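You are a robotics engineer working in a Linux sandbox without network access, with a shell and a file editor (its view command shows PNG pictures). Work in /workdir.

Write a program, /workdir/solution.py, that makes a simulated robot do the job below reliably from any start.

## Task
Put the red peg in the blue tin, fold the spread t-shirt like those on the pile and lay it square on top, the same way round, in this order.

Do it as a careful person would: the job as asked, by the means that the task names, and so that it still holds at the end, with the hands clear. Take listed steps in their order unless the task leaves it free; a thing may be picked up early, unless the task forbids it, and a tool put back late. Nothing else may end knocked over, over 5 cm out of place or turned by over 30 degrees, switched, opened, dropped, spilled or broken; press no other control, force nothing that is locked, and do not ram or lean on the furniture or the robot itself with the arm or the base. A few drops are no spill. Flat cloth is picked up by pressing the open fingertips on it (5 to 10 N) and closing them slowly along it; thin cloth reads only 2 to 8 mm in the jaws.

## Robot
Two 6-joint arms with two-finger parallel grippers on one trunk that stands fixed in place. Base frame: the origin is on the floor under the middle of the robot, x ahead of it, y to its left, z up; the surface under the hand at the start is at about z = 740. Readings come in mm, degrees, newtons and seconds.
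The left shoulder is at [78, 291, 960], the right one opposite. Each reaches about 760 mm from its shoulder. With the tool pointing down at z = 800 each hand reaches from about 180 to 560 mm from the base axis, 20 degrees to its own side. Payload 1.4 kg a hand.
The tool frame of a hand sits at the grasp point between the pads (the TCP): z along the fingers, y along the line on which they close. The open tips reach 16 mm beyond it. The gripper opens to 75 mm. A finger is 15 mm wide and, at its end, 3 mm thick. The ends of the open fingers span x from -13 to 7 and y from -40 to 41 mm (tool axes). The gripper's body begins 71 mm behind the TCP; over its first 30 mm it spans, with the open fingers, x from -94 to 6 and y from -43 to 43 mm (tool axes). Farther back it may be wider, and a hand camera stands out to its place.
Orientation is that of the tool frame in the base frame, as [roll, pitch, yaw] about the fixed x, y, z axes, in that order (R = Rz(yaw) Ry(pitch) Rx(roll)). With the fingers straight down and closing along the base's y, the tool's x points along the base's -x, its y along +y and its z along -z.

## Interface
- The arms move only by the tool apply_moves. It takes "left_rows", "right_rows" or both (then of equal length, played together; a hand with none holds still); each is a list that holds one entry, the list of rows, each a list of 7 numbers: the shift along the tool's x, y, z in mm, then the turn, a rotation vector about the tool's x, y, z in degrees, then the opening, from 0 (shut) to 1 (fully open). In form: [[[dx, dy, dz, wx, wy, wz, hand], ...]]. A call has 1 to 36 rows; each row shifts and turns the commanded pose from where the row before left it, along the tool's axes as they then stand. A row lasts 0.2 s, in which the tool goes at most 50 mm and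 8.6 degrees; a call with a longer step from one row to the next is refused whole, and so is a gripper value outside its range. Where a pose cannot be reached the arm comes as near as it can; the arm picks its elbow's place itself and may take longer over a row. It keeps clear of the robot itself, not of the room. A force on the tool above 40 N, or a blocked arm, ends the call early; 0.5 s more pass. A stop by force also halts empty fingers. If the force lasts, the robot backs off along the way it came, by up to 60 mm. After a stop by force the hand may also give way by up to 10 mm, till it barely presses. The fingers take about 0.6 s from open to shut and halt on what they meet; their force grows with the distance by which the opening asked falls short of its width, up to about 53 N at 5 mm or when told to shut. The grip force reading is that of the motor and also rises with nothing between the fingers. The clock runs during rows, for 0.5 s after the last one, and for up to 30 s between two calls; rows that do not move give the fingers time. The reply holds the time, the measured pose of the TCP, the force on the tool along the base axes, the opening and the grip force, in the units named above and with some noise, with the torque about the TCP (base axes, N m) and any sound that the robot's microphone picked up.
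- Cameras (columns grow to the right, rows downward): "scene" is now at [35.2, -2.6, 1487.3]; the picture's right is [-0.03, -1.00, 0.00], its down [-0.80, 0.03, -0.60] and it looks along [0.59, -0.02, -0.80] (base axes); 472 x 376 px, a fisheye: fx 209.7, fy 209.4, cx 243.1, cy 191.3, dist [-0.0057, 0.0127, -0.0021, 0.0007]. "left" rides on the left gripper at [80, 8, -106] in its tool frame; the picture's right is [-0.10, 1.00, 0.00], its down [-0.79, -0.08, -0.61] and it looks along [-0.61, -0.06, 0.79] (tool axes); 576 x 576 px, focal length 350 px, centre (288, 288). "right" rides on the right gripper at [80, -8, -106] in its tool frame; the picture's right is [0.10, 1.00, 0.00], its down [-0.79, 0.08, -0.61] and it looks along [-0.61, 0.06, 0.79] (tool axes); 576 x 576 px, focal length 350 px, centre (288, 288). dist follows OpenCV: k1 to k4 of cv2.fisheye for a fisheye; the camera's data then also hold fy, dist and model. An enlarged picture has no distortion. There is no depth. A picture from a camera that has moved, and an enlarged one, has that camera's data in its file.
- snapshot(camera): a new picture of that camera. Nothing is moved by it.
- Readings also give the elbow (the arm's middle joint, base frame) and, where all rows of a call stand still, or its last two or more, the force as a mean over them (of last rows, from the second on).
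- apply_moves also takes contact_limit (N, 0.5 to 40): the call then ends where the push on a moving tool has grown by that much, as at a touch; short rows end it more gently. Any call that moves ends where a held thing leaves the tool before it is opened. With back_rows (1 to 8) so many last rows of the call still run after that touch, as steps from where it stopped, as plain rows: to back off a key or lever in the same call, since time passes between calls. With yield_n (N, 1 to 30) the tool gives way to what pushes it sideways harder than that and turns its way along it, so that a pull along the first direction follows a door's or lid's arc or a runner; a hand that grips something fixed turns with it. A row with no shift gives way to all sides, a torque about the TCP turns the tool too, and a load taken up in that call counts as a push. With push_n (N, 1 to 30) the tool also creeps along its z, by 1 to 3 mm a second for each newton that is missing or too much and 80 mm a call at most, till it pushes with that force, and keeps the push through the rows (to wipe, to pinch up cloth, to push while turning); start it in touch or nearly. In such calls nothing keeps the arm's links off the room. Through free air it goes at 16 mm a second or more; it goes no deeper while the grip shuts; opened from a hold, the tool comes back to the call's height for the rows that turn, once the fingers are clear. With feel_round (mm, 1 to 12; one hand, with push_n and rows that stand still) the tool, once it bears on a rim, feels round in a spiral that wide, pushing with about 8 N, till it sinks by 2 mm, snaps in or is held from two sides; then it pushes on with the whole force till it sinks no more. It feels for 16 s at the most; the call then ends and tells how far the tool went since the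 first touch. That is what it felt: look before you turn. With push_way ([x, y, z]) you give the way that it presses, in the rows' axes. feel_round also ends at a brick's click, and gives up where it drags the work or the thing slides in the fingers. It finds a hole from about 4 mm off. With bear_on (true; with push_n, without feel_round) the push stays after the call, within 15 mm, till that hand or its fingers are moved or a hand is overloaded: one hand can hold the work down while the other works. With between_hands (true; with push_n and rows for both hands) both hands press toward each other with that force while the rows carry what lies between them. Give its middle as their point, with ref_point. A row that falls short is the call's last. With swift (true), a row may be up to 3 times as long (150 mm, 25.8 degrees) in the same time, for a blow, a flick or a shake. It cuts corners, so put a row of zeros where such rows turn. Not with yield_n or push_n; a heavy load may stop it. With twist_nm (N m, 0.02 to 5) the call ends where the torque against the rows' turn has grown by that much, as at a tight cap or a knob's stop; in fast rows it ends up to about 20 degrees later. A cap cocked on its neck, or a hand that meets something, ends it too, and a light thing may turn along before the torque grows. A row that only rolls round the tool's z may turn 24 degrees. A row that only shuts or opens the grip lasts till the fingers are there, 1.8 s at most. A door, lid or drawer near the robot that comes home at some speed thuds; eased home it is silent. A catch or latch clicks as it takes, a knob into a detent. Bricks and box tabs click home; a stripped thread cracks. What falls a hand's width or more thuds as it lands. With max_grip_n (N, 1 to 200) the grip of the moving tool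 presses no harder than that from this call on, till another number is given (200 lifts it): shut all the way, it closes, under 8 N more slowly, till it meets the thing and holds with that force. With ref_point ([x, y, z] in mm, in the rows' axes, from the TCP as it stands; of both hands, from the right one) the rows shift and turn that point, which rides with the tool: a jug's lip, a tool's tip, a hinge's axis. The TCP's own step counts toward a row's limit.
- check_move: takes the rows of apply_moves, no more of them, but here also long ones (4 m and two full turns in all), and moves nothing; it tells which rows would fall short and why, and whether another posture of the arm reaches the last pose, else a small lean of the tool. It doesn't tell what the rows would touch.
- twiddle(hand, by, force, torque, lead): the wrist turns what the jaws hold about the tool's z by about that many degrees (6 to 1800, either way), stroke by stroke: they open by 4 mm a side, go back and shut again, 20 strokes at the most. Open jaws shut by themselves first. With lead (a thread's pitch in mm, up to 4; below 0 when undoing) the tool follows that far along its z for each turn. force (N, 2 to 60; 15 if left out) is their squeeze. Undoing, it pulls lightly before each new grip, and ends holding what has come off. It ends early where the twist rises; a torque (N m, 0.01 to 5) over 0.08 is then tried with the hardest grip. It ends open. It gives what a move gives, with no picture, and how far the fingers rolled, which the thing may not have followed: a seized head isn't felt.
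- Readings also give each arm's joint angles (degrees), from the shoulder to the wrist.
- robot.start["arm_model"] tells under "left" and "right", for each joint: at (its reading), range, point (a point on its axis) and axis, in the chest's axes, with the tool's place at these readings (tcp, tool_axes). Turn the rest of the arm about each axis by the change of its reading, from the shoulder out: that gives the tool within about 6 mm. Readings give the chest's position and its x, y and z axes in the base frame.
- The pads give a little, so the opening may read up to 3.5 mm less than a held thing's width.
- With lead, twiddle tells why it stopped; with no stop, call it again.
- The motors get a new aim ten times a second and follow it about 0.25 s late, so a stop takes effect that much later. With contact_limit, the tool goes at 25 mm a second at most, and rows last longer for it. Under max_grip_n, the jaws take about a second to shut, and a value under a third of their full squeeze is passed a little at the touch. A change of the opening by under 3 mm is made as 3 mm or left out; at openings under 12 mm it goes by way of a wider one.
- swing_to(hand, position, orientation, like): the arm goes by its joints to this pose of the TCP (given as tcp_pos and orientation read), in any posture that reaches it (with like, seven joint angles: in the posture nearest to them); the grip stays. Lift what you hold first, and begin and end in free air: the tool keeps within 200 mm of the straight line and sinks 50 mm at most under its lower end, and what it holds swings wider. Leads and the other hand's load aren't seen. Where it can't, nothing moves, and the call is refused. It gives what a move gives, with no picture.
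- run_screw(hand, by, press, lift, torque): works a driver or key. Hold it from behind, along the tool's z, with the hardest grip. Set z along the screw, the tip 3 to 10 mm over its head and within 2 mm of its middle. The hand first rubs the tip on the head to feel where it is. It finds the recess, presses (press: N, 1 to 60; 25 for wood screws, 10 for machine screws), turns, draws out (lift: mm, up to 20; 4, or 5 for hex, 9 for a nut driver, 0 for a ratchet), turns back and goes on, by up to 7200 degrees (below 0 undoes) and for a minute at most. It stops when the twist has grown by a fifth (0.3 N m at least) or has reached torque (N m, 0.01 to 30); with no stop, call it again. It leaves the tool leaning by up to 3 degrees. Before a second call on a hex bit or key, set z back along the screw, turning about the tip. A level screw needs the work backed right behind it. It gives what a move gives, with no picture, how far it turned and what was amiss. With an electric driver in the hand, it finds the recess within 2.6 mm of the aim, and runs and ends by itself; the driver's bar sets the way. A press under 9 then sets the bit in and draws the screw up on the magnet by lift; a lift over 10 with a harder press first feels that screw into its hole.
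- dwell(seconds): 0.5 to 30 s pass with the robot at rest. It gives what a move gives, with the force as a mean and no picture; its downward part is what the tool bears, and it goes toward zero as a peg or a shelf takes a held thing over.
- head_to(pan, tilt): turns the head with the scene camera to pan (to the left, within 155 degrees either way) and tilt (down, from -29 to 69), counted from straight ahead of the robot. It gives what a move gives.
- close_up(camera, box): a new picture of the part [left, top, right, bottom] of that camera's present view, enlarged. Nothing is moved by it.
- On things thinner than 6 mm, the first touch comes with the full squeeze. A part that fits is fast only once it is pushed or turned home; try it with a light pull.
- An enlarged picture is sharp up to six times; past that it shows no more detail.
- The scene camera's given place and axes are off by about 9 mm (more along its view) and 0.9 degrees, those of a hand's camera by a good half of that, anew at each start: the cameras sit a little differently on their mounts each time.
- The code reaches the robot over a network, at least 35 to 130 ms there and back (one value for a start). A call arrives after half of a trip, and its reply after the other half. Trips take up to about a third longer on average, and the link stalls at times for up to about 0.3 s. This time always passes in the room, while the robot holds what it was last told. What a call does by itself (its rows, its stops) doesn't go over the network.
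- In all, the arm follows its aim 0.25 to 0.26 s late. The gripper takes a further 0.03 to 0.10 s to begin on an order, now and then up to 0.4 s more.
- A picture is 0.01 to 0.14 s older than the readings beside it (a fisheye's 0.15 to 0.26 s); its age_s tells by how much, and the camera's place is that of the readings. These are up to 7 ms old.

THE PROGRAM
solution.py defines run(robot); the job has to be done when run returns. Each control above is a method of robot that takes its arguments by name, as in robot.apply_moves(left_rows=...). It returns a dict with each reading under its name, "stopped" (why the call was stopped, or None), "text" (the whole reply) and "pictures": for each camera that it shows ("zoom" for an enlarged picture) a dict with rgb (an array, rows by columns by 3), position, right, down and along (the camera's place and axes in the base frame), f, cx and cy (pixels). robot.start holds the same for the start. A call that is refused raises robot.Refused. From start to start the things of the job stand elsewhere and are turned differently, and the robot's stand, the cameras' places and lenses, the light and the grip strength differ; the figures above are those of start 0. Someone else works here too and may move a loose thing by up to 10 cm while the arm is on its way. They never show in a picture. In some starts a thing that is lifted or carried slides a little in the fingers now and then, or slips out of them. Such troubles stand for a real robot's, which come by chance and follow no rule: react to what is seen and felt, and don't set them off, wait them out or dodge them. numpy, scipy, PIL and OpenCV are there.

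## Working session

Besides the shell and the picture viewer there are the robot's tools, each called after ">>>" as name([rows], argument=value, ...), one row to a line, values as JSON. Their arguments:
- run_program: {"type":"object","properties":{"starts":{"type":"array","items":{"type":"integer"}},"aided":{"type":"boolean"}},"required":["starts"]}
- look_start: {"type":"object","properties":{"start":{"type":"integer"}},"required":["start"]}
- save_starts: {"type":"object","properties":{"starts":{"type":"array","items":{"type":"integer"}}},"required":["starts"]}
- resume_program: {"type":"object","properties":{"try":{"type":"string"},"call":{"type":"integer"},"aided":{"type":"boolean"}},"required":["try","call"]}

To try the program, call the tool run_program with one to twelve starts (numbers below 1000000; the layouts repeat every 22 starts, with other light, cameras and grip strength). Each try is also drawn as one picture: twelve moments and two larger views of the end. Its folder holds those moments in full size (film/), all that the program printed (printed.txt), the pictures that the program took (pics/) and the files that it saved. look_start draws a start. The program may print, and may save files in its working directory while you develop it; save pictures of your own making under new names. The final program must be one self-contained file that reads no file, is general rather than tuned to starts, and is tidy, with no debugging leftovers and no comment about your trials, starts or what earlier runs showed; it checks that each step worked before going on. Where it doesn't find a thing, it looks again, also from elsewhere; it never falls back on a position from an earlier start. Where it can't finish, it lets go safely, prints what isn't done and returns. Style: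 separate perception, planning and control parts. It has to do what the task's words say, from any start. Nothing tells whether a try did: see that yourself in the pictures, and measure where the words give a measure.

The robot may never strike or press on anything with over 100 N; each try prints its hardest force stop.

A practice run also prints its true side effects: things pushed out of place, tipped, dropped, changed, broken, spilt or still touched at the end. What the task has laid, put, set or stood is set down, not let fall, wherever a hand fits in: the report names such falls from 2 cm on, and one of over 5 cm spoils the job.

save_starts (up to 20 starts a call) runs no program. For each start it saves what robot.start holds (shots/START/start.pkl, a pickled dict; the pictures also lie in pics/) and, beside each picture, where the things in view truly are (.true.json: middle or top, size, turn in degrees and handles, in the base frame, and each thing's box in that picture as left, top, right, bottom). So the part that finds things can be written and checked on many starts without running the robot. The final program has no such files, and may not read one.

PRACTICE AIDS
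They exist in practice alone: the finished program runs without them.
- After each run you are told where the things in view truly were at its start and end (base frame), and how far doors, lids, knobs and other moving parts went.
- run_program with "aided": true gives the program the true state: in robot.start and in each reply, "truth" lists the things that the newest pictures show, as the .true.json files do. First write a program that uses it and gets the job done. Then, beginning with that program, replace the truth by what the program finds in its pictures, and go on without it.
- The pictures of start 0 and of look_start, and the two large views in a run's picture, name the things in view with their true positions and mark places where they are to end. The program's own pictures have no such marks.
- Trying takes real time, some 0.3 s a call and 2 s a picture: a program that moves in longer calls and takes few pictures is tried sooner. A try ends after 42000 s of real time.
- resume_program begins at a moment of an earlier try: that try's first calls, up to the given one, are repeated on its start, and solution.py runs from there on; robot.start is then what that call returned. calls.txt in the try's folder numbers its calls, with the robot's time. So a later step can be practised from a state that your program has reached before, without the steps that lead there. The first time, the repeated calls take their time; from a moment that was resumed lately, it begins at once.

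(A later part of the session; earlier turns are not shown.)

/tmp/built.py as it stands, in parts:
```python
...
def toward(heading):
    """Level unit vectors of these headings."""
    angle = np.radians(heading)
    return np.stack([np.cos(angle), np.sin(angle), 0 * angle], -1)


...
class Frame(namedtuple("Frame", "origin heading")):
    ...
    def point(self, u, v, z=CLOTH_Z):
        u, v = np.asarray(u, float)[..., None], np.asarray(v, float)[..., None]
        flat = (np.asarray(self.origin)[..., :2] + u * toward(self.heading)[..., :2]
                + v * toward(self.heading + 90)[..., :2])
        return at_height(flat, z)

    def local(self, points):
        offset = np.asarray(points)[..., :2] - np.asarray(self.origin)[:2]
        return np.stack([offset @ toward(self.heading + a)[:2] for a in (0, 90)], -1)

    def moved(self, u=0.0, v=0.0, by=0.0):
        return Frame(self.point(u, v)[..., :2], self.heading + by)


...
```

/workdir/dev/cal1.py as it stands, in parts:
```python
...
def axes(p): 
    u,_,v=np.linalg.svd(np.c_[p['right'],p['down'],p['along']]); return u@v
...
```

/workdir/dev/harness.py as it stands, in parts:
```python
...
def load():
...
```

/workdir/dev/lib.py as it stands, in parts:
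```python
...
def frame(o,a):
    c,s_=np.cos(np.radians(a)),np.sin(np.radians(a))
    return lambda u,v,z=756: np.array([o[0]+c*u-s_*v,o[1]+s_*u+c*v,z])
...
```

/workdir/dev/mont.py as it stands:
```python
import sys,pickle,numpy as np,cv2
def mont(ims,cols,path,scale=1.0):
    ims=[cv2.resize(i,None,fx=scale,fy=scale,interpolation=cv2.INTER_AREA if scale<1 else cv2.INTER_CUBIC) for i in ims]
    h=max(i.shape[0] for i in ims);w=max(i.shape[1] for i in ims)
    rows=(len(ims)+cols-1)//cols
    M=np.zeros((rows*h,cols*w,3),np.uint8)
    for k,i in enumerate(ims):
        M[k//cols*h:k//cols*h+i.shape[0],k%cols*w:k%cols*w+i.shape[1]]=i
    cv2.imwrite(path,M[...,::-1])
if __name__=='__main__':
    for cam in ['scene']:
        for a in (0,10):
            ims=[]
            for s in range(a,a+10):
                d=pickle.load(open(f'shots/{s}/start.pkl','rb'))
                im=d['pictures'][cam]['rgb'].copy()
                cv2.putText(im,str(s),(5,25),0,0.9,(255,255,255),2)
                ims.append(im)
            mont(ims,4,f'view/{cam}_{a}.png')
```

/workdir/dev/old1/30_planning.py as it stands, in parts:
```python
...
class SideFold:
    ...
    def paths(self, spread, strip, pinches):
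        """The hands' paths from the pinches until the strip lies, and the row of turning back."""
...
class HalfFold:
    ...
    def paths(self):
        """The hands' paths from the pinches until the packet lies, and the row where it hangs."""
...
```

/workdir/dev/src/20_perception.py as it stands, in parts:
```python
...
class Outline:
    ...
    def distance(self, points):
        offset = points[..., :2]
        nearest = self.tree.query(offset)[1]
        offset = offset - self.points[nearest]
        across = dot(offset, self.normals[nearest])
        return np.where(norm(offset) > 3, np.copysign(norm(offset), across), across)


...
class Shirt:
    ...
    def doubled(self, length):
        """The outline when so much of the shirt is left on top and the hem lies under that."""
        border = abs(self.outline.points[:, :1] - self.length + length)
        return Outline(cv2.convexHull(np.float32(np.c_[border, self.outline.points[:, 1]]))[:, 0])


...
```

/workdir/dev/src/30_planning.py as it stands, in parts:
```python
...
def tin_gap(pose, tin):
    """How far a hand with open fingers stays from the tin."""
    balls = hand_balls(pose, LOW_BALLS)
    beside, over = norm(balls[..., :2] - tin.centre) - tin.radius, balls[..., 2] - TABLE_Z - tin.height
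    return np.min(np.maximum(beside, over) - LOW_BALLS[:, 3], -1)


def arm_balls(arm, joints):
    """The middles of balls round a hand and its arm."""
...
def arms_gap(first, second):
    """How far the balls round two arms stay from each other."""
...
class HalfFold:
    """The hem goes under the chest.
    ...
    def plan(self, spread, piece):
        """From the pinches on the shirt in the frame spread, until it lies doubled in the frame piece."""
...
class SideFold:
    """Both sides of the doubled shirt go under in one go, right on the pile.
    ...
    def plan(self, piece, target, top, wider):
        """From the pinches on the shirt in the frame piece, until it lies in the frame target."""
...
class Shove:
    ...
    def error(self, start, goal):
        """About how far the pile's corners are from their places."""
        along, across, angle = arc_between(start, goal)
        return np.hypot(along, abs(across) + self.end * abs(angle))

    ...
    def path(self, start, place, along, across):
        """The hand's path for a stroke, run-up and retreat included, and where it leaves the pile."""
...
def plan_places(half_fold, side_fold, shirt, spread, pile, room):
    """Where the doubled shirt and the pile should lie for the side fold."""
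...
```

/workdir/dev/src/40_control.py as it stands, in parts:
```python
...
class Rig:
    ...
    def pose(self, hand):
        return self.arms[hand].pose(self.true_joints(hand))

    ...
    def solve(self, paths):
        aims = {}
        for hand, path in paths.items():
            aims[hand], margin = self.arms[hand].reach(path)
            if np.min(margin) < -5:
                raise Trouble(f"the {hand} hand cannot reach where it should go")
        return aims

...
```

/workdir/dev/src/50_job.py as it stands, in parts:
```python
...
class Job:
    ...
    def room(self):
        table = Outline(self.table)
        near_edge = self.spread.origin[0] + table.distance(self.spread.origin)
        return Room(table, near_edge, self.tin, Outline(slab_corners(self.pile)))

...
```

View /workdir/view/m.png

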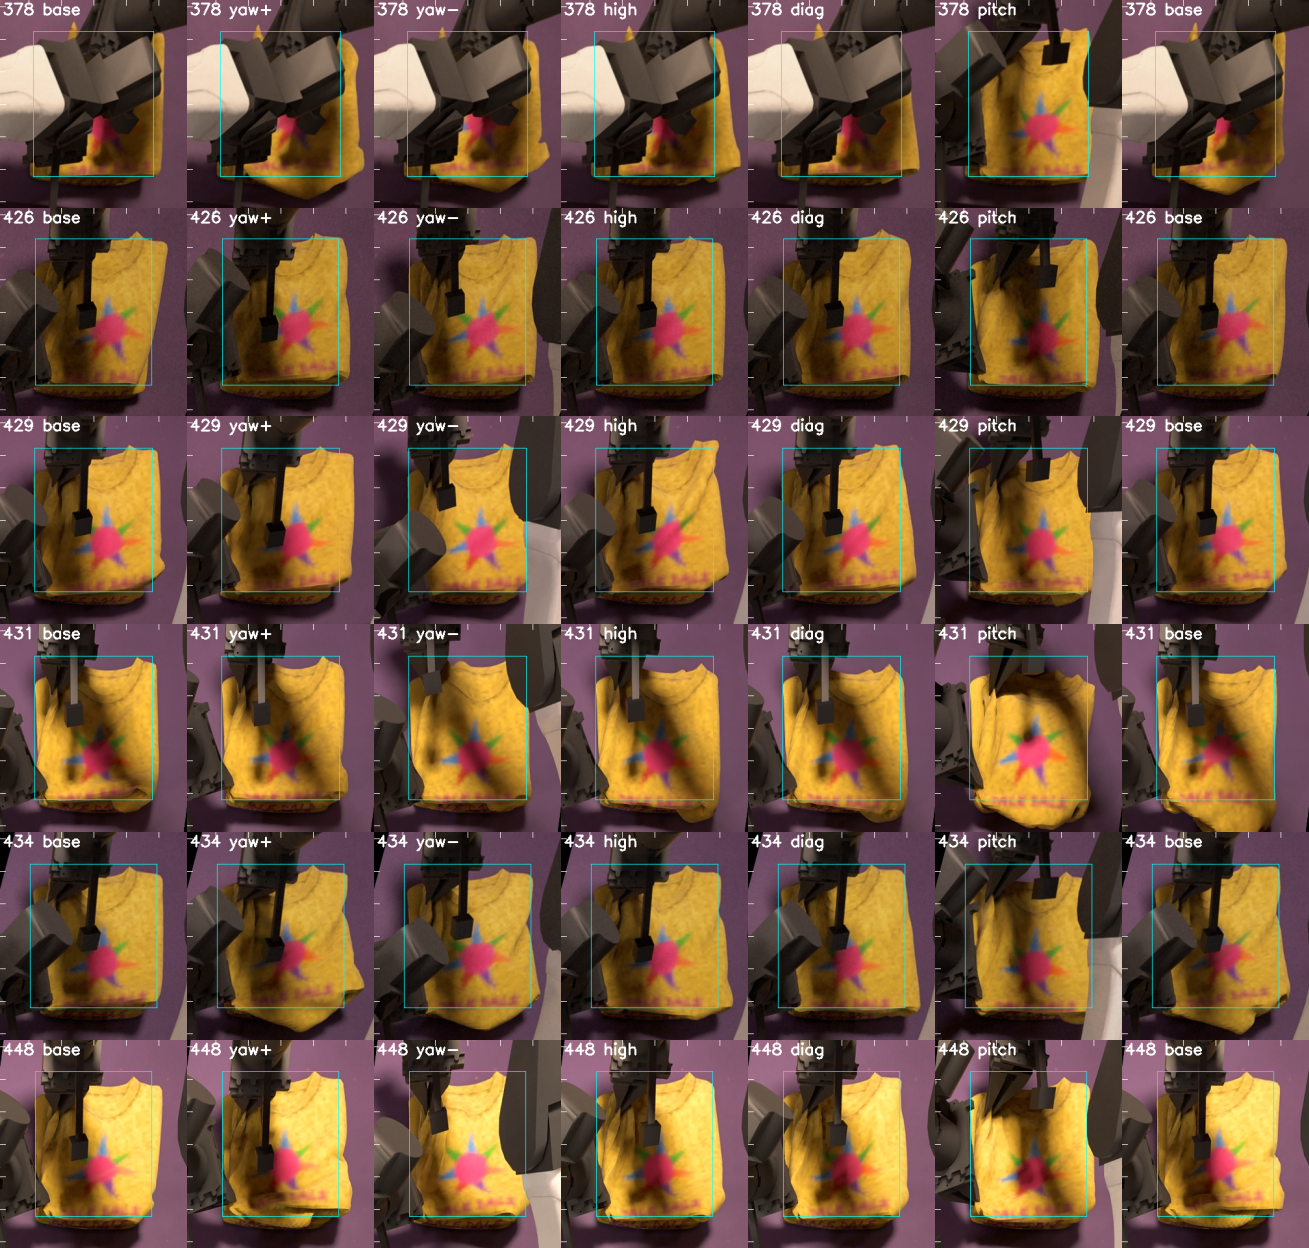

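View /workdir/view/m2.png

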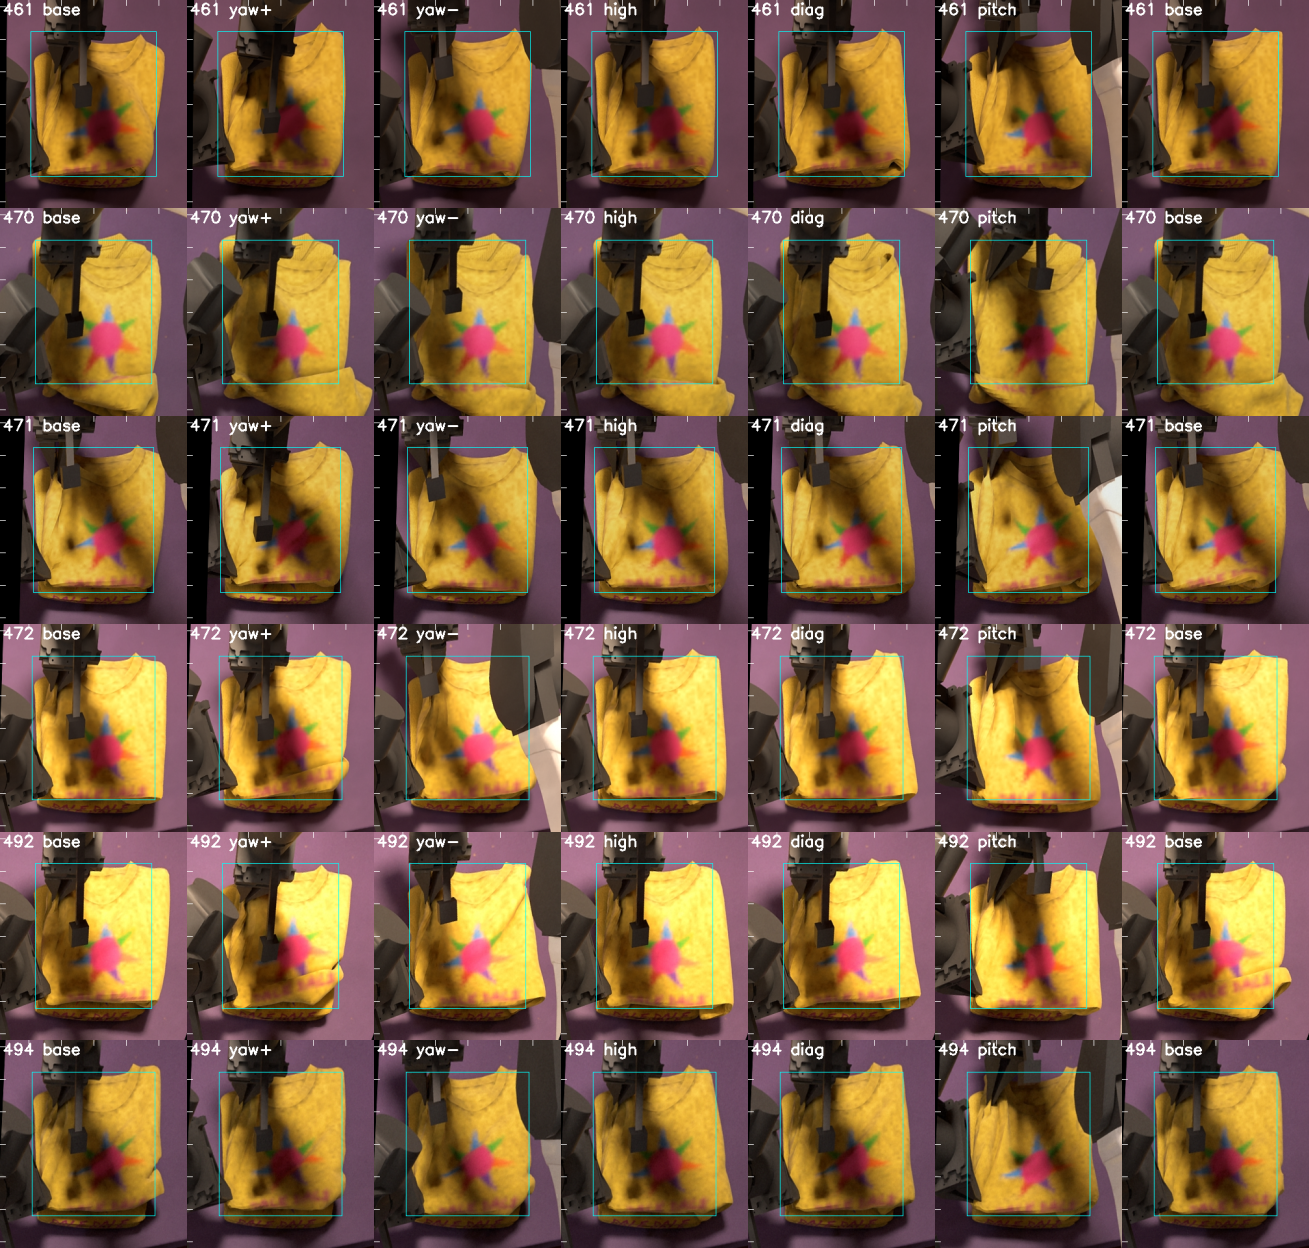

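```bash
cd /workdir; grep -vE "motif|stroke|beside|peg|tin|pitches" runs/038_start470/log.txt | cut -d' ' -f1,3- | cut -c1-190 | sed -n '8,42p'; echo; grep -B2 -A3 "left the tool" runs/038_start470/calls.log | cut -c1-420; echo; grep -E "pressed|pinched|STOP|SLIP" runs/038_start426/log.txt | cut -c1-170; echo; grep -B3 -A8 STOP runs/038_start461/log.txt | cut -c1-300; grep "stopped" runs/038_start461/calls.log | cut -c1-500
```

```text
t=179.5 pressed {l:([ 2.2 -3.7 10.4] 6.8) r:([ 0.2  1.2 10.1] 8.8)}
t=183.1 pinched {l:([-2.6 -4.2 -1.1] 2.90) r:([ 0.8  1.2 -2.8] 3.2)}
t=189.6 carried {l:([-5.9 -2.3 -6.3] 2.90) r:([ 2.9 -0.2 -2. ] 2.90)}
t=191.1 carried {l:([-7.   0.2 -8.1] 2.90) r:([ 2.3  1.6 -1.5] 2.90)}
t=194.3 carried {l:([-8.1  1.2  4.3] 2.90) r:([ 3.6 -7.2 -0.4] 2.90)}
t=204.2 checkpoint foldhalf
t=204.2 doubled ([463.6 120.7] -88.5) 226.8 (68.0 65.0)
t=204.2 truth ((476.0 -541.0 771.0 -23.0) (481.0 -547.0 750.0 -26.0))
t=257.4 checkpoint fetchpile
t=257.4 TRUE? neck (0 132) NR FR FL NL ((161 150) (193 314) (-169 341) (-192 183)) own ((161 150) (-155 172) (-196 212) (167 249)) 764 0.52
t=257.4 doubled ([463.6 121.4] -88.5) 227.8 (68.0 65.0)
t=257.4 bare 88.0
t=273.1 pressed {l:([-0.3 -2.2 10.5] 6.9) r:([ 2.5  2.3 21. ] 10.3)}
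t=281.8 pinched {l:([ 1.5 -4.4  1.8] 7.2) r:([-1.8  3.1 -1.1] 0.00)}
t=283.0 pressed {r:([ 2.5  2.2 22.5] 10.4)}
t=292.8 pressed {r:([-0.9  2.1 -4.8] -1.70)}
t=294.3 pressed {r:([ 0.9  2.9 25.5] 11.8)}
t=296.6 STOP {r:([568.  -42.1 756.5] (0.20 -0.20 3.3))}
t=296.6 SLIP in gather (7.2 16.6)
t=298.8 pinched {r:([-3.1  3.9 -2.4] 1.80)}
t=300.0 pressed {r:([ 1.7  2.1 26.4] 10.7)}
t=303.6 pressed {r:([ 1.4  0.6 -0.2] -2.30)}
t=305.1 pressed {r:([ 1.7  0.3 27.2] 13.1)}
t=308.3 pinched {r:([-3.4  3.9 -5.4] 1.80)}
t=317.3 carried {l:([  9.2  -0.5 -15.4] 4.0) r:([ -2.2  -0.6 -11.1] 1.80)}
t=318.6 carried {l:([ 9.2 -3.5 -8.6] 4.0) r:([-2.6  0.3  5.6] 1.80)}
t=320.2 carried {l:([ 6.4  2.3 -3.5] 4.0) r:([-5.8  4.8  0.8] 1.80)}
t=322.6 carried {l:([6.2 3.9 7. ] 4.0) r:([-7.4 -2.6 -2.8] 1.80)}
t=325.2 carried {l:([ 2.3 -1.4 -5.2] 3.6) r:([-6.1  1.5 -0.3] 1.80)}
t=326.7 carried {l:([ 4.1 -6.6  8.6] 3.6) r:([-6.9 -0.3  0.8] 1.80)}
t=326.7 edge ([10. 14. 17.] [17. 21. 22.])
t=326.7 TRUE neck (56 -31) NR FR FL NL ((-176 -119) (71 -84) (40 61) (-158 61)) own ((-87 -71) (-127 -2) (-45 49) (-37 -47)) 817 0.28
t=326.7 was a base
t=335.4 carried {l:([ 12.4   6.1 -20.3] 3.6) r:([  3.1   0.  -11.2] 1.80)}
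t=336.6 carried {l:([ 11.7  -3.3 -17.7] 3.6) r:([1.  0.9 3.8] 1.80)}

apply_moves t=292.8 dt=1.4 real=23 rows=[4] right joints allow a turn about the tool's z of: [10.0, -10.0]
apply_moves t=294.3 dt=1.5 real=25 rows=[4] right joints allow a turn about the tool's z of: [10.0, -20.0]
apply_moves t=296.6 dt=2.3 real=35 rows=[12] right joints allow a turn about the tool's z of: [10.0, -10.0] | stopped in row 4 (right hand): the held thing left the tool; the commanded pose is now the measured one
apply_moves t=298.8 dt=2.2 real=37 rows=[8] right joints allow a turn about the tool's z of: [0.0, -30.0]
apply_moves t=300.0 dt=1.2 real=26 rows=[3] right joints allow a turn about the tool's z of: [10.0, -20.0]
apply_moves t=302.2 dt=2.2 real=39 rows=[6] right joints allow a turn about the tool's z of: [10.0, -20.0]

t=170.7 w=156 pressed {l:([ 1.9 -5.4 11.3] 8.1) r:([-0.2  0.3 10.5] 6.6)}
t=174.8 w=277 pinched {l:([-4.3 -2.3 -4.9] 3.0) r:([-3.1  0.4 -4.5] 3.0)}
t=254.5 w=656 pressed {l:([-0.4 -2.  12.4] 6.5) r:([ 3.8  5.  18. ] 4.9)}
t=258.4 w=745 STOP {l:([573.8 103.9 746. ] (0.10 0.80 2.60)) r:([583.1 -28.4 751.4] (1.10 -0.40 1.10))}
t=258.4 w=745 SLIP in gather (7.8 6.7)
t=260.7 w=798 pinched {l:([-4.6 -0.5 -5. ] 4.8) r:([-1.9  4.9  1.4] 5.2)}

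t=206.4 w=488 beside 3.9
t=214.9 w=497 motif [11.6 -3.5] -10.0 0.94
t=214.9 w=497 stroke 1 (21.2 125.0 -0.21) did (20.9 114.4 -0.39) at -28.6 96.9 left 231.2
t=219.9 w=501 STOP {r:([ 384.  -606.1  744.3] (1.30 -0.30 1.30))}
t=219.9 w=501 TROUBLE fetch_pile Trouble('a move ended early: stopped in row 5 (right hand): the force on the tool passed its limit at 40 N (the readings are from after the stop); the commanded pose is now the measured one')
t=226.5 w=507 motif [10.  0.] 0.50 0.97
t=226.5 w=507 doubled ([436.1  97.5] -89.5) 232.1 (72.0 70.0)
t=226.5 w=507 truth ((415.0 -469.0 771.0 4.0) (429.0 -473.0 750.0 2.00))
t=226.5 w=508 motif [ -6.5 -43.9] 4.0 0.94
t=231.3 w=511 beside 3.5
t=238.3 w=519 motif [ 2. -9.] 0.00 0.94
t=238.3 w=519 stroke 1 (13.6 80.0 -0.14) did (15.0 70.9 -0.14) at -28.6 96.9 left 145.6
apply_moves t=219.9 dt=2.0 real=1 rows=[5] right joints allow a turn about the tool's z of: [80.0, -60.0] | stops so far: 1, the hardest at 40 N | stopped in row 5 (right hand): the force on the tool passed its limit at 40 N (the readings are from after the stop); the commanded pose is now the measured one
```

```bash
cd /workdir; python3 - <<'E'
import glob,cv2,sys
sys.path.insert(0,'dev')
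from mont import mont
ims=[]
for d in sorted(glob.glob('runs/038_*')):
    im=cv2.imread(d+'/hang.png')[...,::-1].copy();cv2.putText(im,d[-3:],(4,22),0,.8,(255,255,255),2);ims.append(im)
mont(ims,6,'view/m.png',.7)
E
grep -h "SLIP" runs/03[2-8]_*/log.txt | wc -l; grep "SLIP" runs/03[2-8]_*/log.txt | cut -c1-120;  grep "STOP" runs/0[23]*/log.txt | cut -c1-170
```

```text
4
runs/034_start418/log.txt:t=251.8 w=1046 SLIP in gather (6.6 8.1)
runs/034_start429/log.txt:t=251.6 w=937 SLIP in gather (6.5 6.5)
runs/038_start426/log.txt:t=258.4 w=745 SLIP in gather (7.8 6.7)
runs/038_start470/log.txt:t=296.6 w=1016 SLIP in gather (7.2 16.6)
runs/024_start264/log.txt:t=213.0 w=1619 STOP {r:([ 396.4 -654.3  752.1] (-3.9 5.1 1.60))}
runs/024_start264/log.txt:t=368.3 w=3412 STOP {r:([ 389.5 -666.   754.1] (-2.00 5.3 1.70))}
runs/024_start264/log.txt:t=380.3 w=3452 STOP {r:([ 389.3 -666.3  754.1] (-2.70 4.7 0.80))}
runs/024_start277/log.txt:t=284.2 w=2799 STOP {l:([414.8 150.7 904.5] (0.00 0.10 -0.50))}
runs/028_start357/log.txt:t=189.2 w=520 STOP {l:([586.3 134.1 812.3] (3.4 -1.40 -1.00)) r:([285.2 115.5 801.3] (0.70 0.20 -2.00))}
runs/032_start389/log.txt:t=286.0 w=1044 STOP {l:([557.7  45.5 746.8] (-0.20 1.60 2.80))}
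runs/033_start397/log.txt:t=263.5 w=650 STOP {l:([536.8  17.8 744.5] (0.50 0.10 1.80)) r:([ 534.8 -116.3  744.3] (1.10 0.60 2.20))}
runs/034_start418/log.txt:t=251.8 w=1046 STOP {l:([542.8  71.3 742.7] (0.50 1.20 2.90)) r:([548.9 -67.3 743.9] (2.50 1.40 2.20))}
runs/034_start429/log.txt:t=251.6 w=937 STOP {l:([549.7  -6.3 745.5] (-0.80 0.60 3.1)) r:([ 550.5 -137.7  745.7] (0.10 -0.70 2.60))}
runs/038_start426/log.txt:t=258.4 w=745 STOP {l:([573.8 103.9 746. ] (0.10 0.80 2.60)) r:([583.1 -28.4 751.4] (1.10 -0.40 1.10))}
runs/038_start461/log.txt:t=219.9 w=501 STOP {r:([ 384.  -606.1  744.3] (1.30 -0.30 1.30))}
runs/038_start470/log.txt:t=296.6 w=1016 STOP {r:([568.  -42.1 756.5] (0.20 -0.20 3.3))}
```

View /workdir/view/m.png

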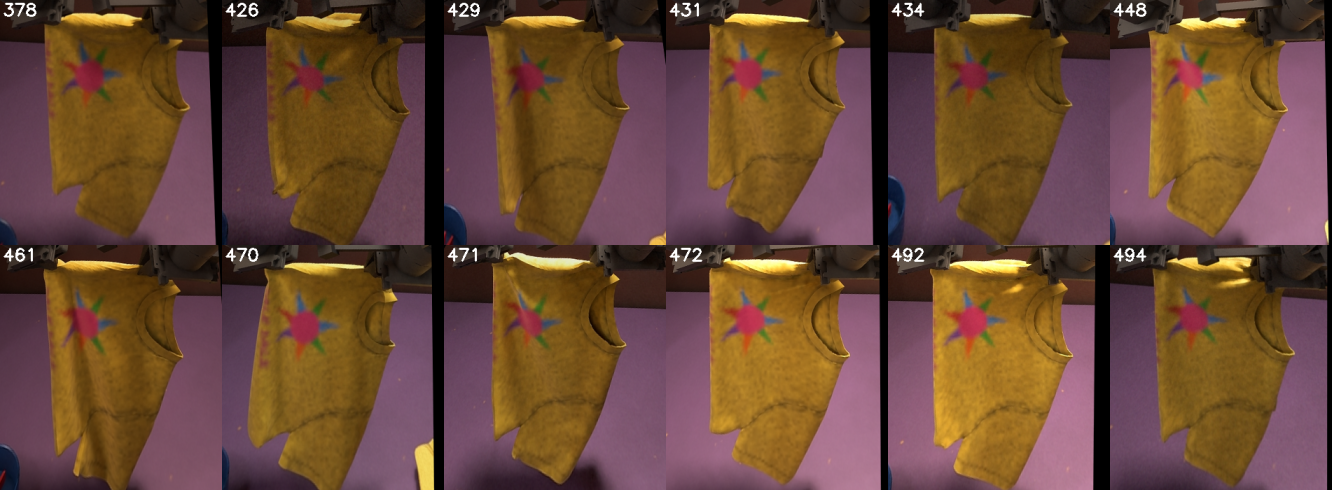

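```bash
cd /workdir; cat > dev/rep7.py <<'E'
import sys;sys.path.insert(0,'/workdir/dev')
from harness import *
import re
m=load();R=[]
box=np.array([[x,y,z] for x in np.linspace(-97,3,6) for y in np.linspace(-43,43,5) for z in (-87,-117)],float)
for d in sorted(sum([glob.glob('/workdir/runs/%s_*'%a) for a in sys.argv[1:]],[])):
    n=int(d.split('start')[1]);raw=open(d+'/log.txt').read().splitlines();k=[i for i,l in enumerate(raw) if ' bare' in l]
    if not k: continue
    raw=raw[k[0]:];tt=lambda l:float(l.split()[0][2:]);num=lambda l:[float(x) for x in re.findall(r'-?\d+\.?\d*',l.split(' ',2)[-1])]
    P=[l for l in raw if 'pressed' in l];Q=[l for l in raw if 'pinched' in l];C=[l for l in raw if 'carried' in l]
    if not P or not Q or not C: continue
    j=pickle.load(open(glob.glob(d+'/ck_fetchpile*')[0],'rb'));K=np.loadtxt(d+'/track.txt')
    def joints(h,t):
        r=K[(K[:,0]==(h=='left'))&(abs(K[:,1]-t)<.05)][0];a=j.arms[h];return r[8:14]+a.error(r[8:14])
    t=tt(P[0]);q=joints('right',t);p=j.arms['right'].pose(q);B=p.tip+box@p.axes.T;F=j.pile.frame.moved(j.pile.length/2);L=F.local(B)
    out=np.maximum(abs(L[:,0])-114.5,abs(L[:,1])-94.5);gap=np.maximum(out,B[:,2]-782).min()
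    ql=joints('left',t);ag=m.arms_gap(m.arm_balls(j.arms['right'],q),m.arm_balls(j.arms['left'],ql))
    a,b,c=num(P[0]),num(Q[0]),num(C[0]);pitch=np.degrees(np.arcsin(p.axes[:,2]@m.toward(j.doubled.heading)))
    R.append((n%22,n,a[2],a[6],a[7],gap,out.min(),B[:,2].min()-740,ag,pitch,j.arms['right'].solve(p)[1],b[7],c[7],len(Q),p.tip[0],p.tip[1]))
print(' lay    n   upL   upR     F  pile   out   low  arms pitch margn   gap  gap2 tries     x     y')
for r in sorted(R,key=lambda r:r[5]): print(' '.join('%5.0f'%x if i not in (11,12) else '%5.1f'%x for i,x in enumerate(r))[1:])
A=np.array(R);np.set_printoptions(precision=2,suppress=True,linewidth=200);print(np.corrcoef(A.T)[3])
E
python3 dev/rep7.py 032 033 034 035 036 038
```

```text
 lay    n   upL   upR     F  pile   out   low  arms pitch margn   gap  gap2 tries     x     y
   8   426    12    23     8    -7   -25    27    96   -36     2   2.6   6.3     2   582   -37
  10   494    13    20     6    -6   -11    13   119   -41     2   4.6   4.3     1   581   -44
   8   426    12    18     5    -3   -18    32    79   -32     2   5.2   4.8     1   577   -32
   4   378    11    17     8    -3    -4    30    93   -32     7   5.1   4.7     1   575   -69
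   4   378    10    17     5    -2    -3    31    80   -32     2   7.4   5.1     1   579   -56
   4   378    11    14     7    -2    -9    40    77   -26     7   7.0   6.6     1   571   -63
   8   426    13    17     7    -1   -20    41    69   -27     6   7.0   6.7     1   574   -40
   8   492    11    18     5    -1   -19    21    92   -37     3   7.0   6.9     1   577   -36
   8   448    10    13     7     1   -12    39    64   -27     8   7.2   6.9     1   568   -38
  10   472    14    17     5     5    -8    41    79   -27     3   7.3   7.0     1   575   -40
   8   470    10    21    10     8   -46    50    68   -25     6   0.0   1.8     3   570   -43
  18   392    13    15     8     9   -13    51    65   -21     7   7.9   7.6     1   565   -38
   8   426    12    18     6    10    -6    31    79   -32     8   7.4   4.8     1   569   -28
   4   400    12    18     6    10    -3    42    80   -27     4   6.5   6.2     1   576   -63
   4   378    13    15     6    10    -8    52    66   -21     7   6.6   6.2     1   571   -69
   0   440    14    14     7    11     0    52    55   -21     9   7.0   6.5     1   537   -41
   4   422    12    15     7    11   -13    53    67   -21     7   6.7   6.4     1   571   -75
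   9   471    17    12     7    14     3    50    72   -21     8   5.1   4.7     1   565   -51
   7   381    14    19     7    16     5    32   101   -32     8   6.7   6.2     2   573   -47
  16   412    11    14     6    20   -17    62    49   -16    13   6.8   6.5     1   532   -86
   2   376    12    15     6    21    -4    63    48   -16     9   7.0   7.0     1   556   -44
   2   398    14    15     6    21    -3    63    47   -16     9   7.2   5.0     1   550   -45
  20   350    11    16     6    22    -6    64    61   -16     8   6.3   6.3     1   540   -52
   7   447    12    17     6    22    11    53    66   -22     7   7.0   4.8     1   561   -16
  20   350    11    16     7    22     3    64    52   -16    10   6.3   6.3     1   542   -50
  20   394    13    16     7    22    10    64    60   -16     8   6.9   6.8     1   539   -42
   5   379    14    17     7    22    -5    64    52   -17     7   7.0   7.0     1   542   -40
   2   420    12    16     6    22    -6    64    47   -16     8   6.8   6.7     1   550   -44
   5   401    13    17     7    22    -6    64    53   -16     7   5.2   6.7     2   550   -41
  14   410    14    16     6    22    10    42    81   -26     5   6.8   6.7     1   572   -66
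  16   434    14    12    10    27    -7    69    33   -12    15   6.8   6.8     1   543   -96
   6   380    11     8     5    27    19    57    52   -16     8   5.2   4.8     1   562   -67
  16   434    14    12     8    28   -12    70    31   -11    14   5.3   5.0     1   539   -94
   1   397    12    11     7    28     2    70    40   -11    16   7.0   6.7     2   532  -119
  21   461    11    11     6    28    21    70    38   -11     9   7.3   7.3     1   537   -64
  16   434    11    12     8    29    -6    71    40   -11    18   6.8   6.8     1   539  -114
  16   434    13    12     6    29    -7    71    32   -11    14   6.8   6.8     1   537   -96
   1   419    12    12     6    29     2    71    38   -11    12   7.3   7.3     1   529   -96
  21   461    10    11     7    29    24    70    41   -11    10   6.8   6.5     1   543   -63
  15   345    14    13     8    30    -2    72    34   -11    14   7.4   7.0     1   545   -95
  15   345    15    13     8    30     3    72    36   -11    16   7.8   5.1     1   548   -91
  13   409    12    14     9    30    -7    72    39   -11     9   6.6   6.6     2   554   -53
  19   393    12    13     5    30     6    72    31   -11     8   6.6   5.1     2   556   -67
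  13   387    13    15     9    30    -4    72    36   -11     7   7.0   6.6     1   553   -47
  11   429    11    14     8    30   -26    72    31   -11    17   5.0   4.8     1   544  -121
  19   437    13    15     9    31     8    72    36   -11     6   7.2   6.9     1   560   -71
  11   429    12    14     7    31   -20    73    32   -11    18   5.3   5.0     1   545  -118
  13   431    11    14     8    31     7    73    33   -11     8   6.6   6.4     1   546   -52
  12   430    14    15     8    31    -5    73    35   -11    15   7.3   7.0     1   555   -95
   5   379    14    15     7    31    -9    73    45   -11     8   7.8   5.2     1   546   -52
  13   431    11    15     8    32     4    74    34   -11     9   7.0   6.6     1   543   -51
  15   411    14    15     7    32     8    74    31   -11    13   5.3   5.1     1   545   -89
  12   408    14    15     8    32   -12    74    44   -11    14   7.0   6.8     1   555   -93
  12   364    14    15     8    32    -8    74    31   -11    14   5.3   5.1     1   547   -89
  13   431    11    15     8    32    27    74    30   -11     8   7.5   5.2     1   544   -41
  12   408    13    16     7    33    -1    75    46   -11    15   6.2   5.0     1   553   -92
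  11   385    13    10    10    36   -13    78    25    -6    18   7.0   7.0     2   545  -141
   0   396    12    10     7    37    26    79    32    -6     7   6.5   6.3     1   544   -47
  11   407    13    11     9    37   -15    79    29    -6    18   6.8   6.7     1   548  -144
  11   385    13    11     8    37   -17    79    27    -6    19   6.6   6.6     1   547  -142
   0   418    11    10     9    37    27    79    32    -5    10   5.3   5.1     2   545   -70
   5   423    13    12     6    39     8    81    28    -5    10   5.2   5.1     1   541   -70
  15   389    13    12     7    39    17    81    33    -5    11   7.6   4.0     2   553   -93
  11   429    12    13     8    40   -30    82    28    -5    19   5.0   4.8     1   547  -142
  11   429    12    14     8    40   -12    82    24    -6    17   5.5   5.3     1   542  -141
  12   408    14    15    10    41   -11    83    32    -6    14   6.0   5.0     1   551   -96
  15   433    14    14     8    41    12    83    32    -5    18   7.0   7.0     1   546  -147
  12   364    15    15     6    42     2    84    36    -5    13   7.8   5.4     1   552   -98
  15   411    14    15     8    42    14    84    33    -5    10   7.2   4.8     1   545   -93
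   3   443    14    14     8    59    59    72    38   -11     9   7.3   7.1     1   549   -48
   3   377    14    16     7    69    69    65    61   -16     9   6.8   6.5     2   555   -44
   3   399    15    14     7    75    75    73    47   -11     6   5.1   4.8     1   552   -43
[-0.12  0.12 -0.01  1.   -0.15 -0.49 -0.25 -0.63  0.7  -0.71 -0.58 -0.3  -0.18  0.16  0.62  0.51]
```

```bash
cd /workdir; cat dev/t7.py; ls -d runs/0*_start* | awk -F'[_/]' '{print $2}' | uniq -c | tr '\n' ' '; nproc; df -h /workdir | tail -1
```

```text
import sys;sys.path.insert(0,'/workdir/dev')
from harness import *
from multiprocessing import Pool
m=load();N=[];m.note=lambda *a:N.append(a)
def one(d):
    j=pickle.load(open(glob.glob(d+'/ck_pegtotin*')[0],'rb'));L=j.pile.length+5;t=time.process_time()
    hf=m.HalfFold(j.arms,j.shirt,L,j.tin);sf=m.SideFold(j.arms,j.shirt,L,188,j.tin)
    piece,work=m.plan_places(hf,sf,j.shirt,j.spread,j.pile,j.room());t=time.process_time()-t
    f1=hf.plan(j.spread,piece);f2=sf.plan(piece.moved(-6,6),work,782,dict(left=0,right=0))
    p=m.part(f2.paths['left'],0)
    old=[l.split('places ')[1].strip() for l in open(d+'/log.txt') if 'places' in l][0]
    return ' '.join(map(str,[d[-3:],old.rsplit(' (',1)[0],'=>',N[-1][1].origin,N[-1][1].heading,N[-1][2].origin,N[-1][2].heading,round(N[-1][3],1),'pitch',round(np.degrees(np.arccos(-p.axes[2,2]))),'tipdist',round(m.norm(p.tip[:2]-j.tin.centre)-50),'gaps',[round(m.tin_gap(f.paths['left'],j.tin).min()) for f in (f1,f2)],'margins',[round(j.arms[h].solve(f.paths[h])[1].min()) for f in (f1,f2) for h in m.HANDS],round(t),'\n     ',*[np.round(x,1) for x in N[-2][1:]]]))
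with Pool(4) as P:
    for r in P.map(one,[sorted(glob.glob('/workdir/runs/*_start%s'%a))[-1] for a in sys.argv[1:]]): print(r)
      1 003       1 004       3 005      10 006       1 007       1 008       6 009       1 010       1 011      12 012       3 013       8 014       2 015       2 016       5 017       8 018       1 019       8 020       1 021       1 022       1 023      10 024      10 025      12 026      12 027      12 028      12 032      12 033      12 034      12 035      12 036      12 037      12 038 2
/dev/vda        252G  6.7G   75G   9% /
```

```bash
cd /workdir; cat > dev/t7.py <<'E'
"""place planning on one checkpoint of every layout"""
import sys;sys.path.insert(0,'/workdir/dev')
from harness import *
from multiprocessing import Pool
m=load();N=[];m.note=lambda *a:N.append(a)
def one(d):
    j=pickle.load(open(glob.glob(d+'/ck_pegtotin*')[0],'rb'));L=j.pile.length+5;t=time.process_time()
    hf=m.HalfFold(j.arms,j.shirt,L,j.tin);sf=m.SideFold(j.arms,j.shirt,L,188,j.tin);room=j.room()
    piece,work=m.plan_places(hf,sf,j.shirt,j.spread,j.pile,room);t=time.process_time()-t
    f1=hf.plan(j.spread,piece);f2=sf.plan(piece.moved(-3,5),work,j.pile.top,dict(left=0,right=0))
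    pit=lambda h,i:round(float(np.degrees(np.arcsin(f2.paths[h].axes[i][:,2]@m.toward(piece.heading if i==0 else work.heading)))))
    over=room.table.distance(piece.point([0,L],-166)).max()
    return '%2d %s piece %s %4.0f pile %s %3.0f cost %4.1f over %3.0f pitch L%s R%s tin %s margins %s t%d |%s'%(int(d[-3:])%22,d[-3:],N[-1][1].origin.round().astype(int),N[-1][1].heading,N[-1][2].origin.round().astype(int),N[-1][2].heading,N[-1][3],over,[pit('left',i) for i in (0,-25,-14)],[pit('right',i) for i in (0,-25,-14)],[round(m.tin_gap(f.paths['left'],j.tin).min()) for f in (f1,f2)],[round(j.arms[h].solve(f.paths[h])[1].min()) for f in (f1,f2) for h in m.HANDS],t,' '.join('%.0f'%float(np.ravel(x)[0]) for x in N[-2][1:8]))
D={}
for d in sorted(glob.glob('/workdir/runs/0[23]*_start???')):
    if glob.glob(d+'/ck_pegtotin*') and d.split('/')[-1]>'026': D[int(d[-3:])%22]=d
with Pool(2) as P:
    for r in P.map(one,[D[k] for k in sorted(D) if len(sys.argv)<2 or str(k) in sys.argv]): print(r.replace(', ',','))
E
time python3 dev/t7.py
```

```text
 0 440 piece [440   0]  -90 pile [ 390 -250] -15 cost  4.4 over -34 pitch L[35,40,25] R[-10,15,15] tin [43,29] margins [12,12,5,6] t6 |1 1 0 1 2 -23 -23
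 1 419 piece [460 -50]  -90 pile [ 405 -300]  -5 cost  5.4 over -69 pitch L[35,30,25] R[-10,30,30] tin [12,8] margins [9,12,7,7] t5 |1 1 0 1 3 -36 -36
 2 420 piece [452   0]  -90 pile [ 442 -250]  -5 cost  5.1 over -40 pitch L[30,35,30] R[-10,25,25] tin [12,20] margins [10,11,5,5] t5 |1 0 0 1 2 -39 -39
 3 443 piece [448   0]  -90 pile [ 388 -275] -25 cost  4.1 over -94 pitch L[30,45,35] R[-10,10,10] tin [62,34] margins [12,9,4,6] t7 |1 0 0 1 2 -28 -29
 4 378 piece [468 -25]  -90 pile [ 443 -275]   5 cost  6.7 over -20 pitch L[40,30,30] R[-20,30,28] tin [8,4] margins [13,11,6,6] t5 |1 0 2 1 2 -36 -36
 5 379 piece [441   0]  -90 pile [ 451 -250] -15 cost  5.1 over -46 pitch L[35,45,35] R[-10,20,18] tin [39,30] margins [12,10,9,5] t5 |1 1 0 1 2 -19 -19
 6 380 piece [437   0]  -90 pile [ 387 -250] -15 cost  4.0 over -39 pitch L[30,35,25] R[-10,15,15] tin [82,113] margins [11,12,6,8] t7 |1 0 0 0 2 -26 -26
 7 447 piece [455  25]  -90 pile [ 395 -225] -15 cost  4.4 over -94 pitch L[30,40,28] R[-20,10,10] tin [93,113] margins [12,8,5,8] t6 |1 0 1 1 1 -21 -21
 8 492 piece [468   0]  -90 pile [ 443 -225]  -5 cost  6.2 over -21 pitch L[35,36,30] R[-25,20,20] tin [8,8] margins [9,11,9,5] t5 |1 0 1 1 2 -18 -18
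 9 471 piece [459 -25]  -90 pile [ 384 -300] -25 cost  4.1 over -63 pitch L[35,45,32] R[-10,15,15] tin [69,138] margins [10,13,6,7] t6 |1 0 0 1 2 -28 -28
10 494 piece [460 -25]  -90 pile [ 415 -275] -15 cost  4.7 over -16 pitch L[35,40,30] R[-15,15,13] tin [29,19] margins [7,12,10,9] t6 |1 0 0 1 2 -19 -19
11 429 piece [441 -75]  -90 pile [ 421 -300]  -5 cost  9.1 over   5 pitch L[35,35,25] R[-5,30,28] tin [8,6] margins [6,11,8,4] t4 |3 1 1 1 2 -18 -18
12 408 piece [447 -50]  -90 pile [ 457 -300]  -5 cost  6.2 over -45 pitch L[35,40,35] R[-5,25,23] tin [12,9] margins [11,9,6,6] t3 |1 1 0 1 3 -38 -38
13 431 piece [446   0]  -90 pile [ 456 -250] -15 cost  4.8 over -45 pitch L[30,45,35] R[-10,20,18] tin [47,18] margins [13,11,5,7] t5 |1 0 0 1 2 -22 -22
14 410 piece [462 -25]  -90 pile [ 417 -275] -15 cost  5.1 over -10 pitch L[35,40,30] R[-15,20,18] tin [-3,9] margins [9,12,7,8] t5 |1 0 1 1 2 -19 -19
15 345 piece [442 -50]  -90 pile [ 442 -300]  -5 cost  8.8 over   7 pitch L[35,39,35] R[-10,30,28] tin [10,6] margins [9,11,4,5] t5 |4 1 0 1 3 -35 -35
16 434 piece [461 -25]  -90 pile [ 426 -275]  -5 cost  5.7 over -68 pitch L[35,35,30] R[-15,25,25] tin [-5,7] margins [9,11,6,8] t4 |1 0 1 1 2 -36 -36
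17 369 piece [467 -75]  -90 pile [ 402 -325]  -5 cost 15.8 over -10 pitch L[40,35,25] R[-10,30,30] tin [5,1] margins [3,10,1,6] t5 |1 1 10 1 3 -37 -37
18 392 piece [460 -25]  -90 pile [ 455 -275]   5 cost  5.1 over -15 pitch L[35,30,30] R[-15,30,27] tin [87,106] margins [8,12,8,9] t5 |1 0 0 1 3 -39 -39
19 437 piece [458 -25]  -90 pile [ 413 -275] -15 cost  4.8 over -20 pitch L[35,40,30] R[-10,15,13] tin [13,9] margins [8,12,8,7] t6 |1 0 0 1 2 -18 -18
20 350 piece [444   0]  -90 pile [ 414 -250] -15 cost  4.6 over -44 pitch L[35,40,30] R[-10,15,13] tin [54,100] margins [12,11,7,8] t6 |1 1 0 1 2 -17 -17
21 461 piece [438 -25]  -90 pile [ 388 -300] -25 cost  5.2 over -44 pitch L[30,42,32] R[-10,10,10] tin [7,15] margins [9,11,6,9] t5 |1 1 0 1 2 -28 -28
real	1m20.616s
user	2m17.322s
sys	0m7.110s
```

```bash
cd /workdir; for s in 431 429 378 461; do echo $s $(grep -E "pinched|carried|was" runs/038_start$s/log.txt | tail -n +5 | sed -E 's/.*was . /|/; s/.*\] ([0-9.]+)\) r:.*\] ([0-9.]+)\).*/\1\/\2/' | uniq | tr '\n' ' '); done; grep -E "TRUE|was" runs/038_start431/log.txt | cut -d' ' -f3- | cut -c1-160; python3 - <<'E'
import glob,cv2,sys
sys.path.insert(0,'dev')
from mont import mont
ims=[]
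for n in ('packet','wiped1'):
  for d in sorted(glob.glob('runs/038_*')):
    im=cv2.imread(d+'/%s.png'%n)[...,::-1].copy();cv2.putText(im,d[-3:]+' '+n,(4,22),0,.8,(255,255,255),2);ims.append(im)
mont(ims[:6]+ims[12:18]+ims[6:12]+ims[18:],6,'view/m.png',.62)
E
grep -h " wipe " runs/038_start4[34]*/log.txt | cut -d' ' -f3-
```

```text
431 7.5/7.0 4.7/6.6 4.5/6.5 4.5/6.2 4.5/6.4 |base 4.5/6.1 4.5/6.0 4.5/5.9 4.5/6.1 |yaw+ 4.5/5.9 4.5/5.7 4.4/5.6 4.5/5.5 4.5/5.9 |yaw- 4.5/5.3 4.4/5.3 4.4/5.2 4.4/3.6 |high 4.4/3.5 4.4/3.4 |diag 4.3/3.2 4.2/3.2 |pitch 4.2/3.2 |base
429 6.7/5.3 6.0/5.0 6.0/4.8 3.8/4.8 |base 3.6/4.8 3.6/4.6 3.6/4.8 |yaw+ 3.4/4.6 3.1/4.3 3.1/4.6 |yaw- 2.90/4.3 |high 2.90/4.3 |diag 2.90/4.1 2.90/3.8 |pitch 2.90/3.6 |base
378 7.4/7.0 3.9/6.6 3.5/6.6 |base 3.5/4.3 3.5/3.9 |pitch 3.5/3.5 3.1/3.5 |diag 3.1/3.5 2.70/3.5 |high 2.70/3.5 |yaw- 2.30/3.5 |yaw+ 2.30/3.5 |base
461 3.8/7.3 3.5/7.3 3.5/7.0 3.5/5.1 |base 3.2/4.9 |yaw+ 3.2/4.9 3.2/4.6 |yaw- 3.2/4.6 |high 3.2/4.6 3.2/4.3 3.2/4.6 |diag 3.2/4.6 3.2/4.3 3.0/4.3 |pitch 3.0/4.1 |base
TRUE neck (-44 150) NR FR FL NL ((101 215) (96 377) (-262 304) (-211 127)) own ((101 215) (-211 127) (-266 197) (82 296)) 772 0.52
TRUE neck (95 -14) NR FR FL NL ((-118 -84) (91 -92) (112 38) (-110 80)) own ((81 26) (60 5) (-8 52) (2 -47)) 831 0.26
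was a base
TRUE neck (97 -11) NR FR FL NL ((-110 -95) (88 -96) (114 39) (-115 75)) own ((81 22) (57 8) (-13 46) (3 -46)) 827 0.26
was b yaw+
TRUE neck (98 -12) NR FR FL NL ((-117 -91) (93 -90) (100 52) (-112 76)) own ((73 13) (58 16) (-9 61) (4 -48)) 819 0.26
was c yaw-
TRUE neck (93 -16) NR FR FL NL ((-134 -85) (81 -95) (100 52) (-110 80)) own ((76 24) (32 14) (-36 43) (9 -36)) 819 0.27
was d high
TRUE neck (90 -18) NR FR FL NL ((-129 -92) (85 -88) (97 50) (-111 77)) own ((73 13) (26 13) (-35 53) (10 -39)) 817 0.26
was e diag
TRUE neck (81 -21) NR FR FL NL ((-133 -83) (70 -101) (90 58) (-121 78)) own ((-11 -63) (-5 26) (-29 46) (-6 -37)) 830 0.27
was f pitch
TRUE neck (92 -14) NR FR FL NL ((-182 -48) (87 -90) (98 56) (-121 76)) own ((-70 -34) (-79 42) (-22 51) (1 -35)) 828 0.29
was g base
TRUE neck (88 -7) NR FR FL NL ((-172 -60) (84 -85) (80 78) (-106 95)) own ((-70 -36) (-79 42) (-22 51) (3 -33)) 824 0.31
TRUE neck (67 -32) NR FR FL NL ((-187 -56) (56 -108) (72 57) (-115 95)) own ((-90 -38) (-89 41) (-29 44) (-14 -40)) 819 0.31
TRUE neck (47 -48) NR FR FL NL ((-201 -49) (31 -121) (55 56) (-119 96)) own ((-106 -39) (-97 40) (-37 39) (-29 -46)) 819 0.30
wipe 17 3.8 5.8 (4.4 0.10 0.50) [-84.9 -57.4]
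wipe 11 6.1 8.6 (4.3 -0.50 1.40) [-76.9 -54.9]
wipe 17 -2.44 -0.15 (3.7 1.20 -0.30) [-88.9 -60.8]
wipe 11 0.56 3.7 (4.7 0.50 0.20) [-83.9 -59.9]
wipe 17 -0.43 2.14 (3.5 1.10 -0.30) [-85.3 -59.2]
wipe 11 2.21 5.3 (4.4 0.80 0.70) [-78.6 -58. ]
```

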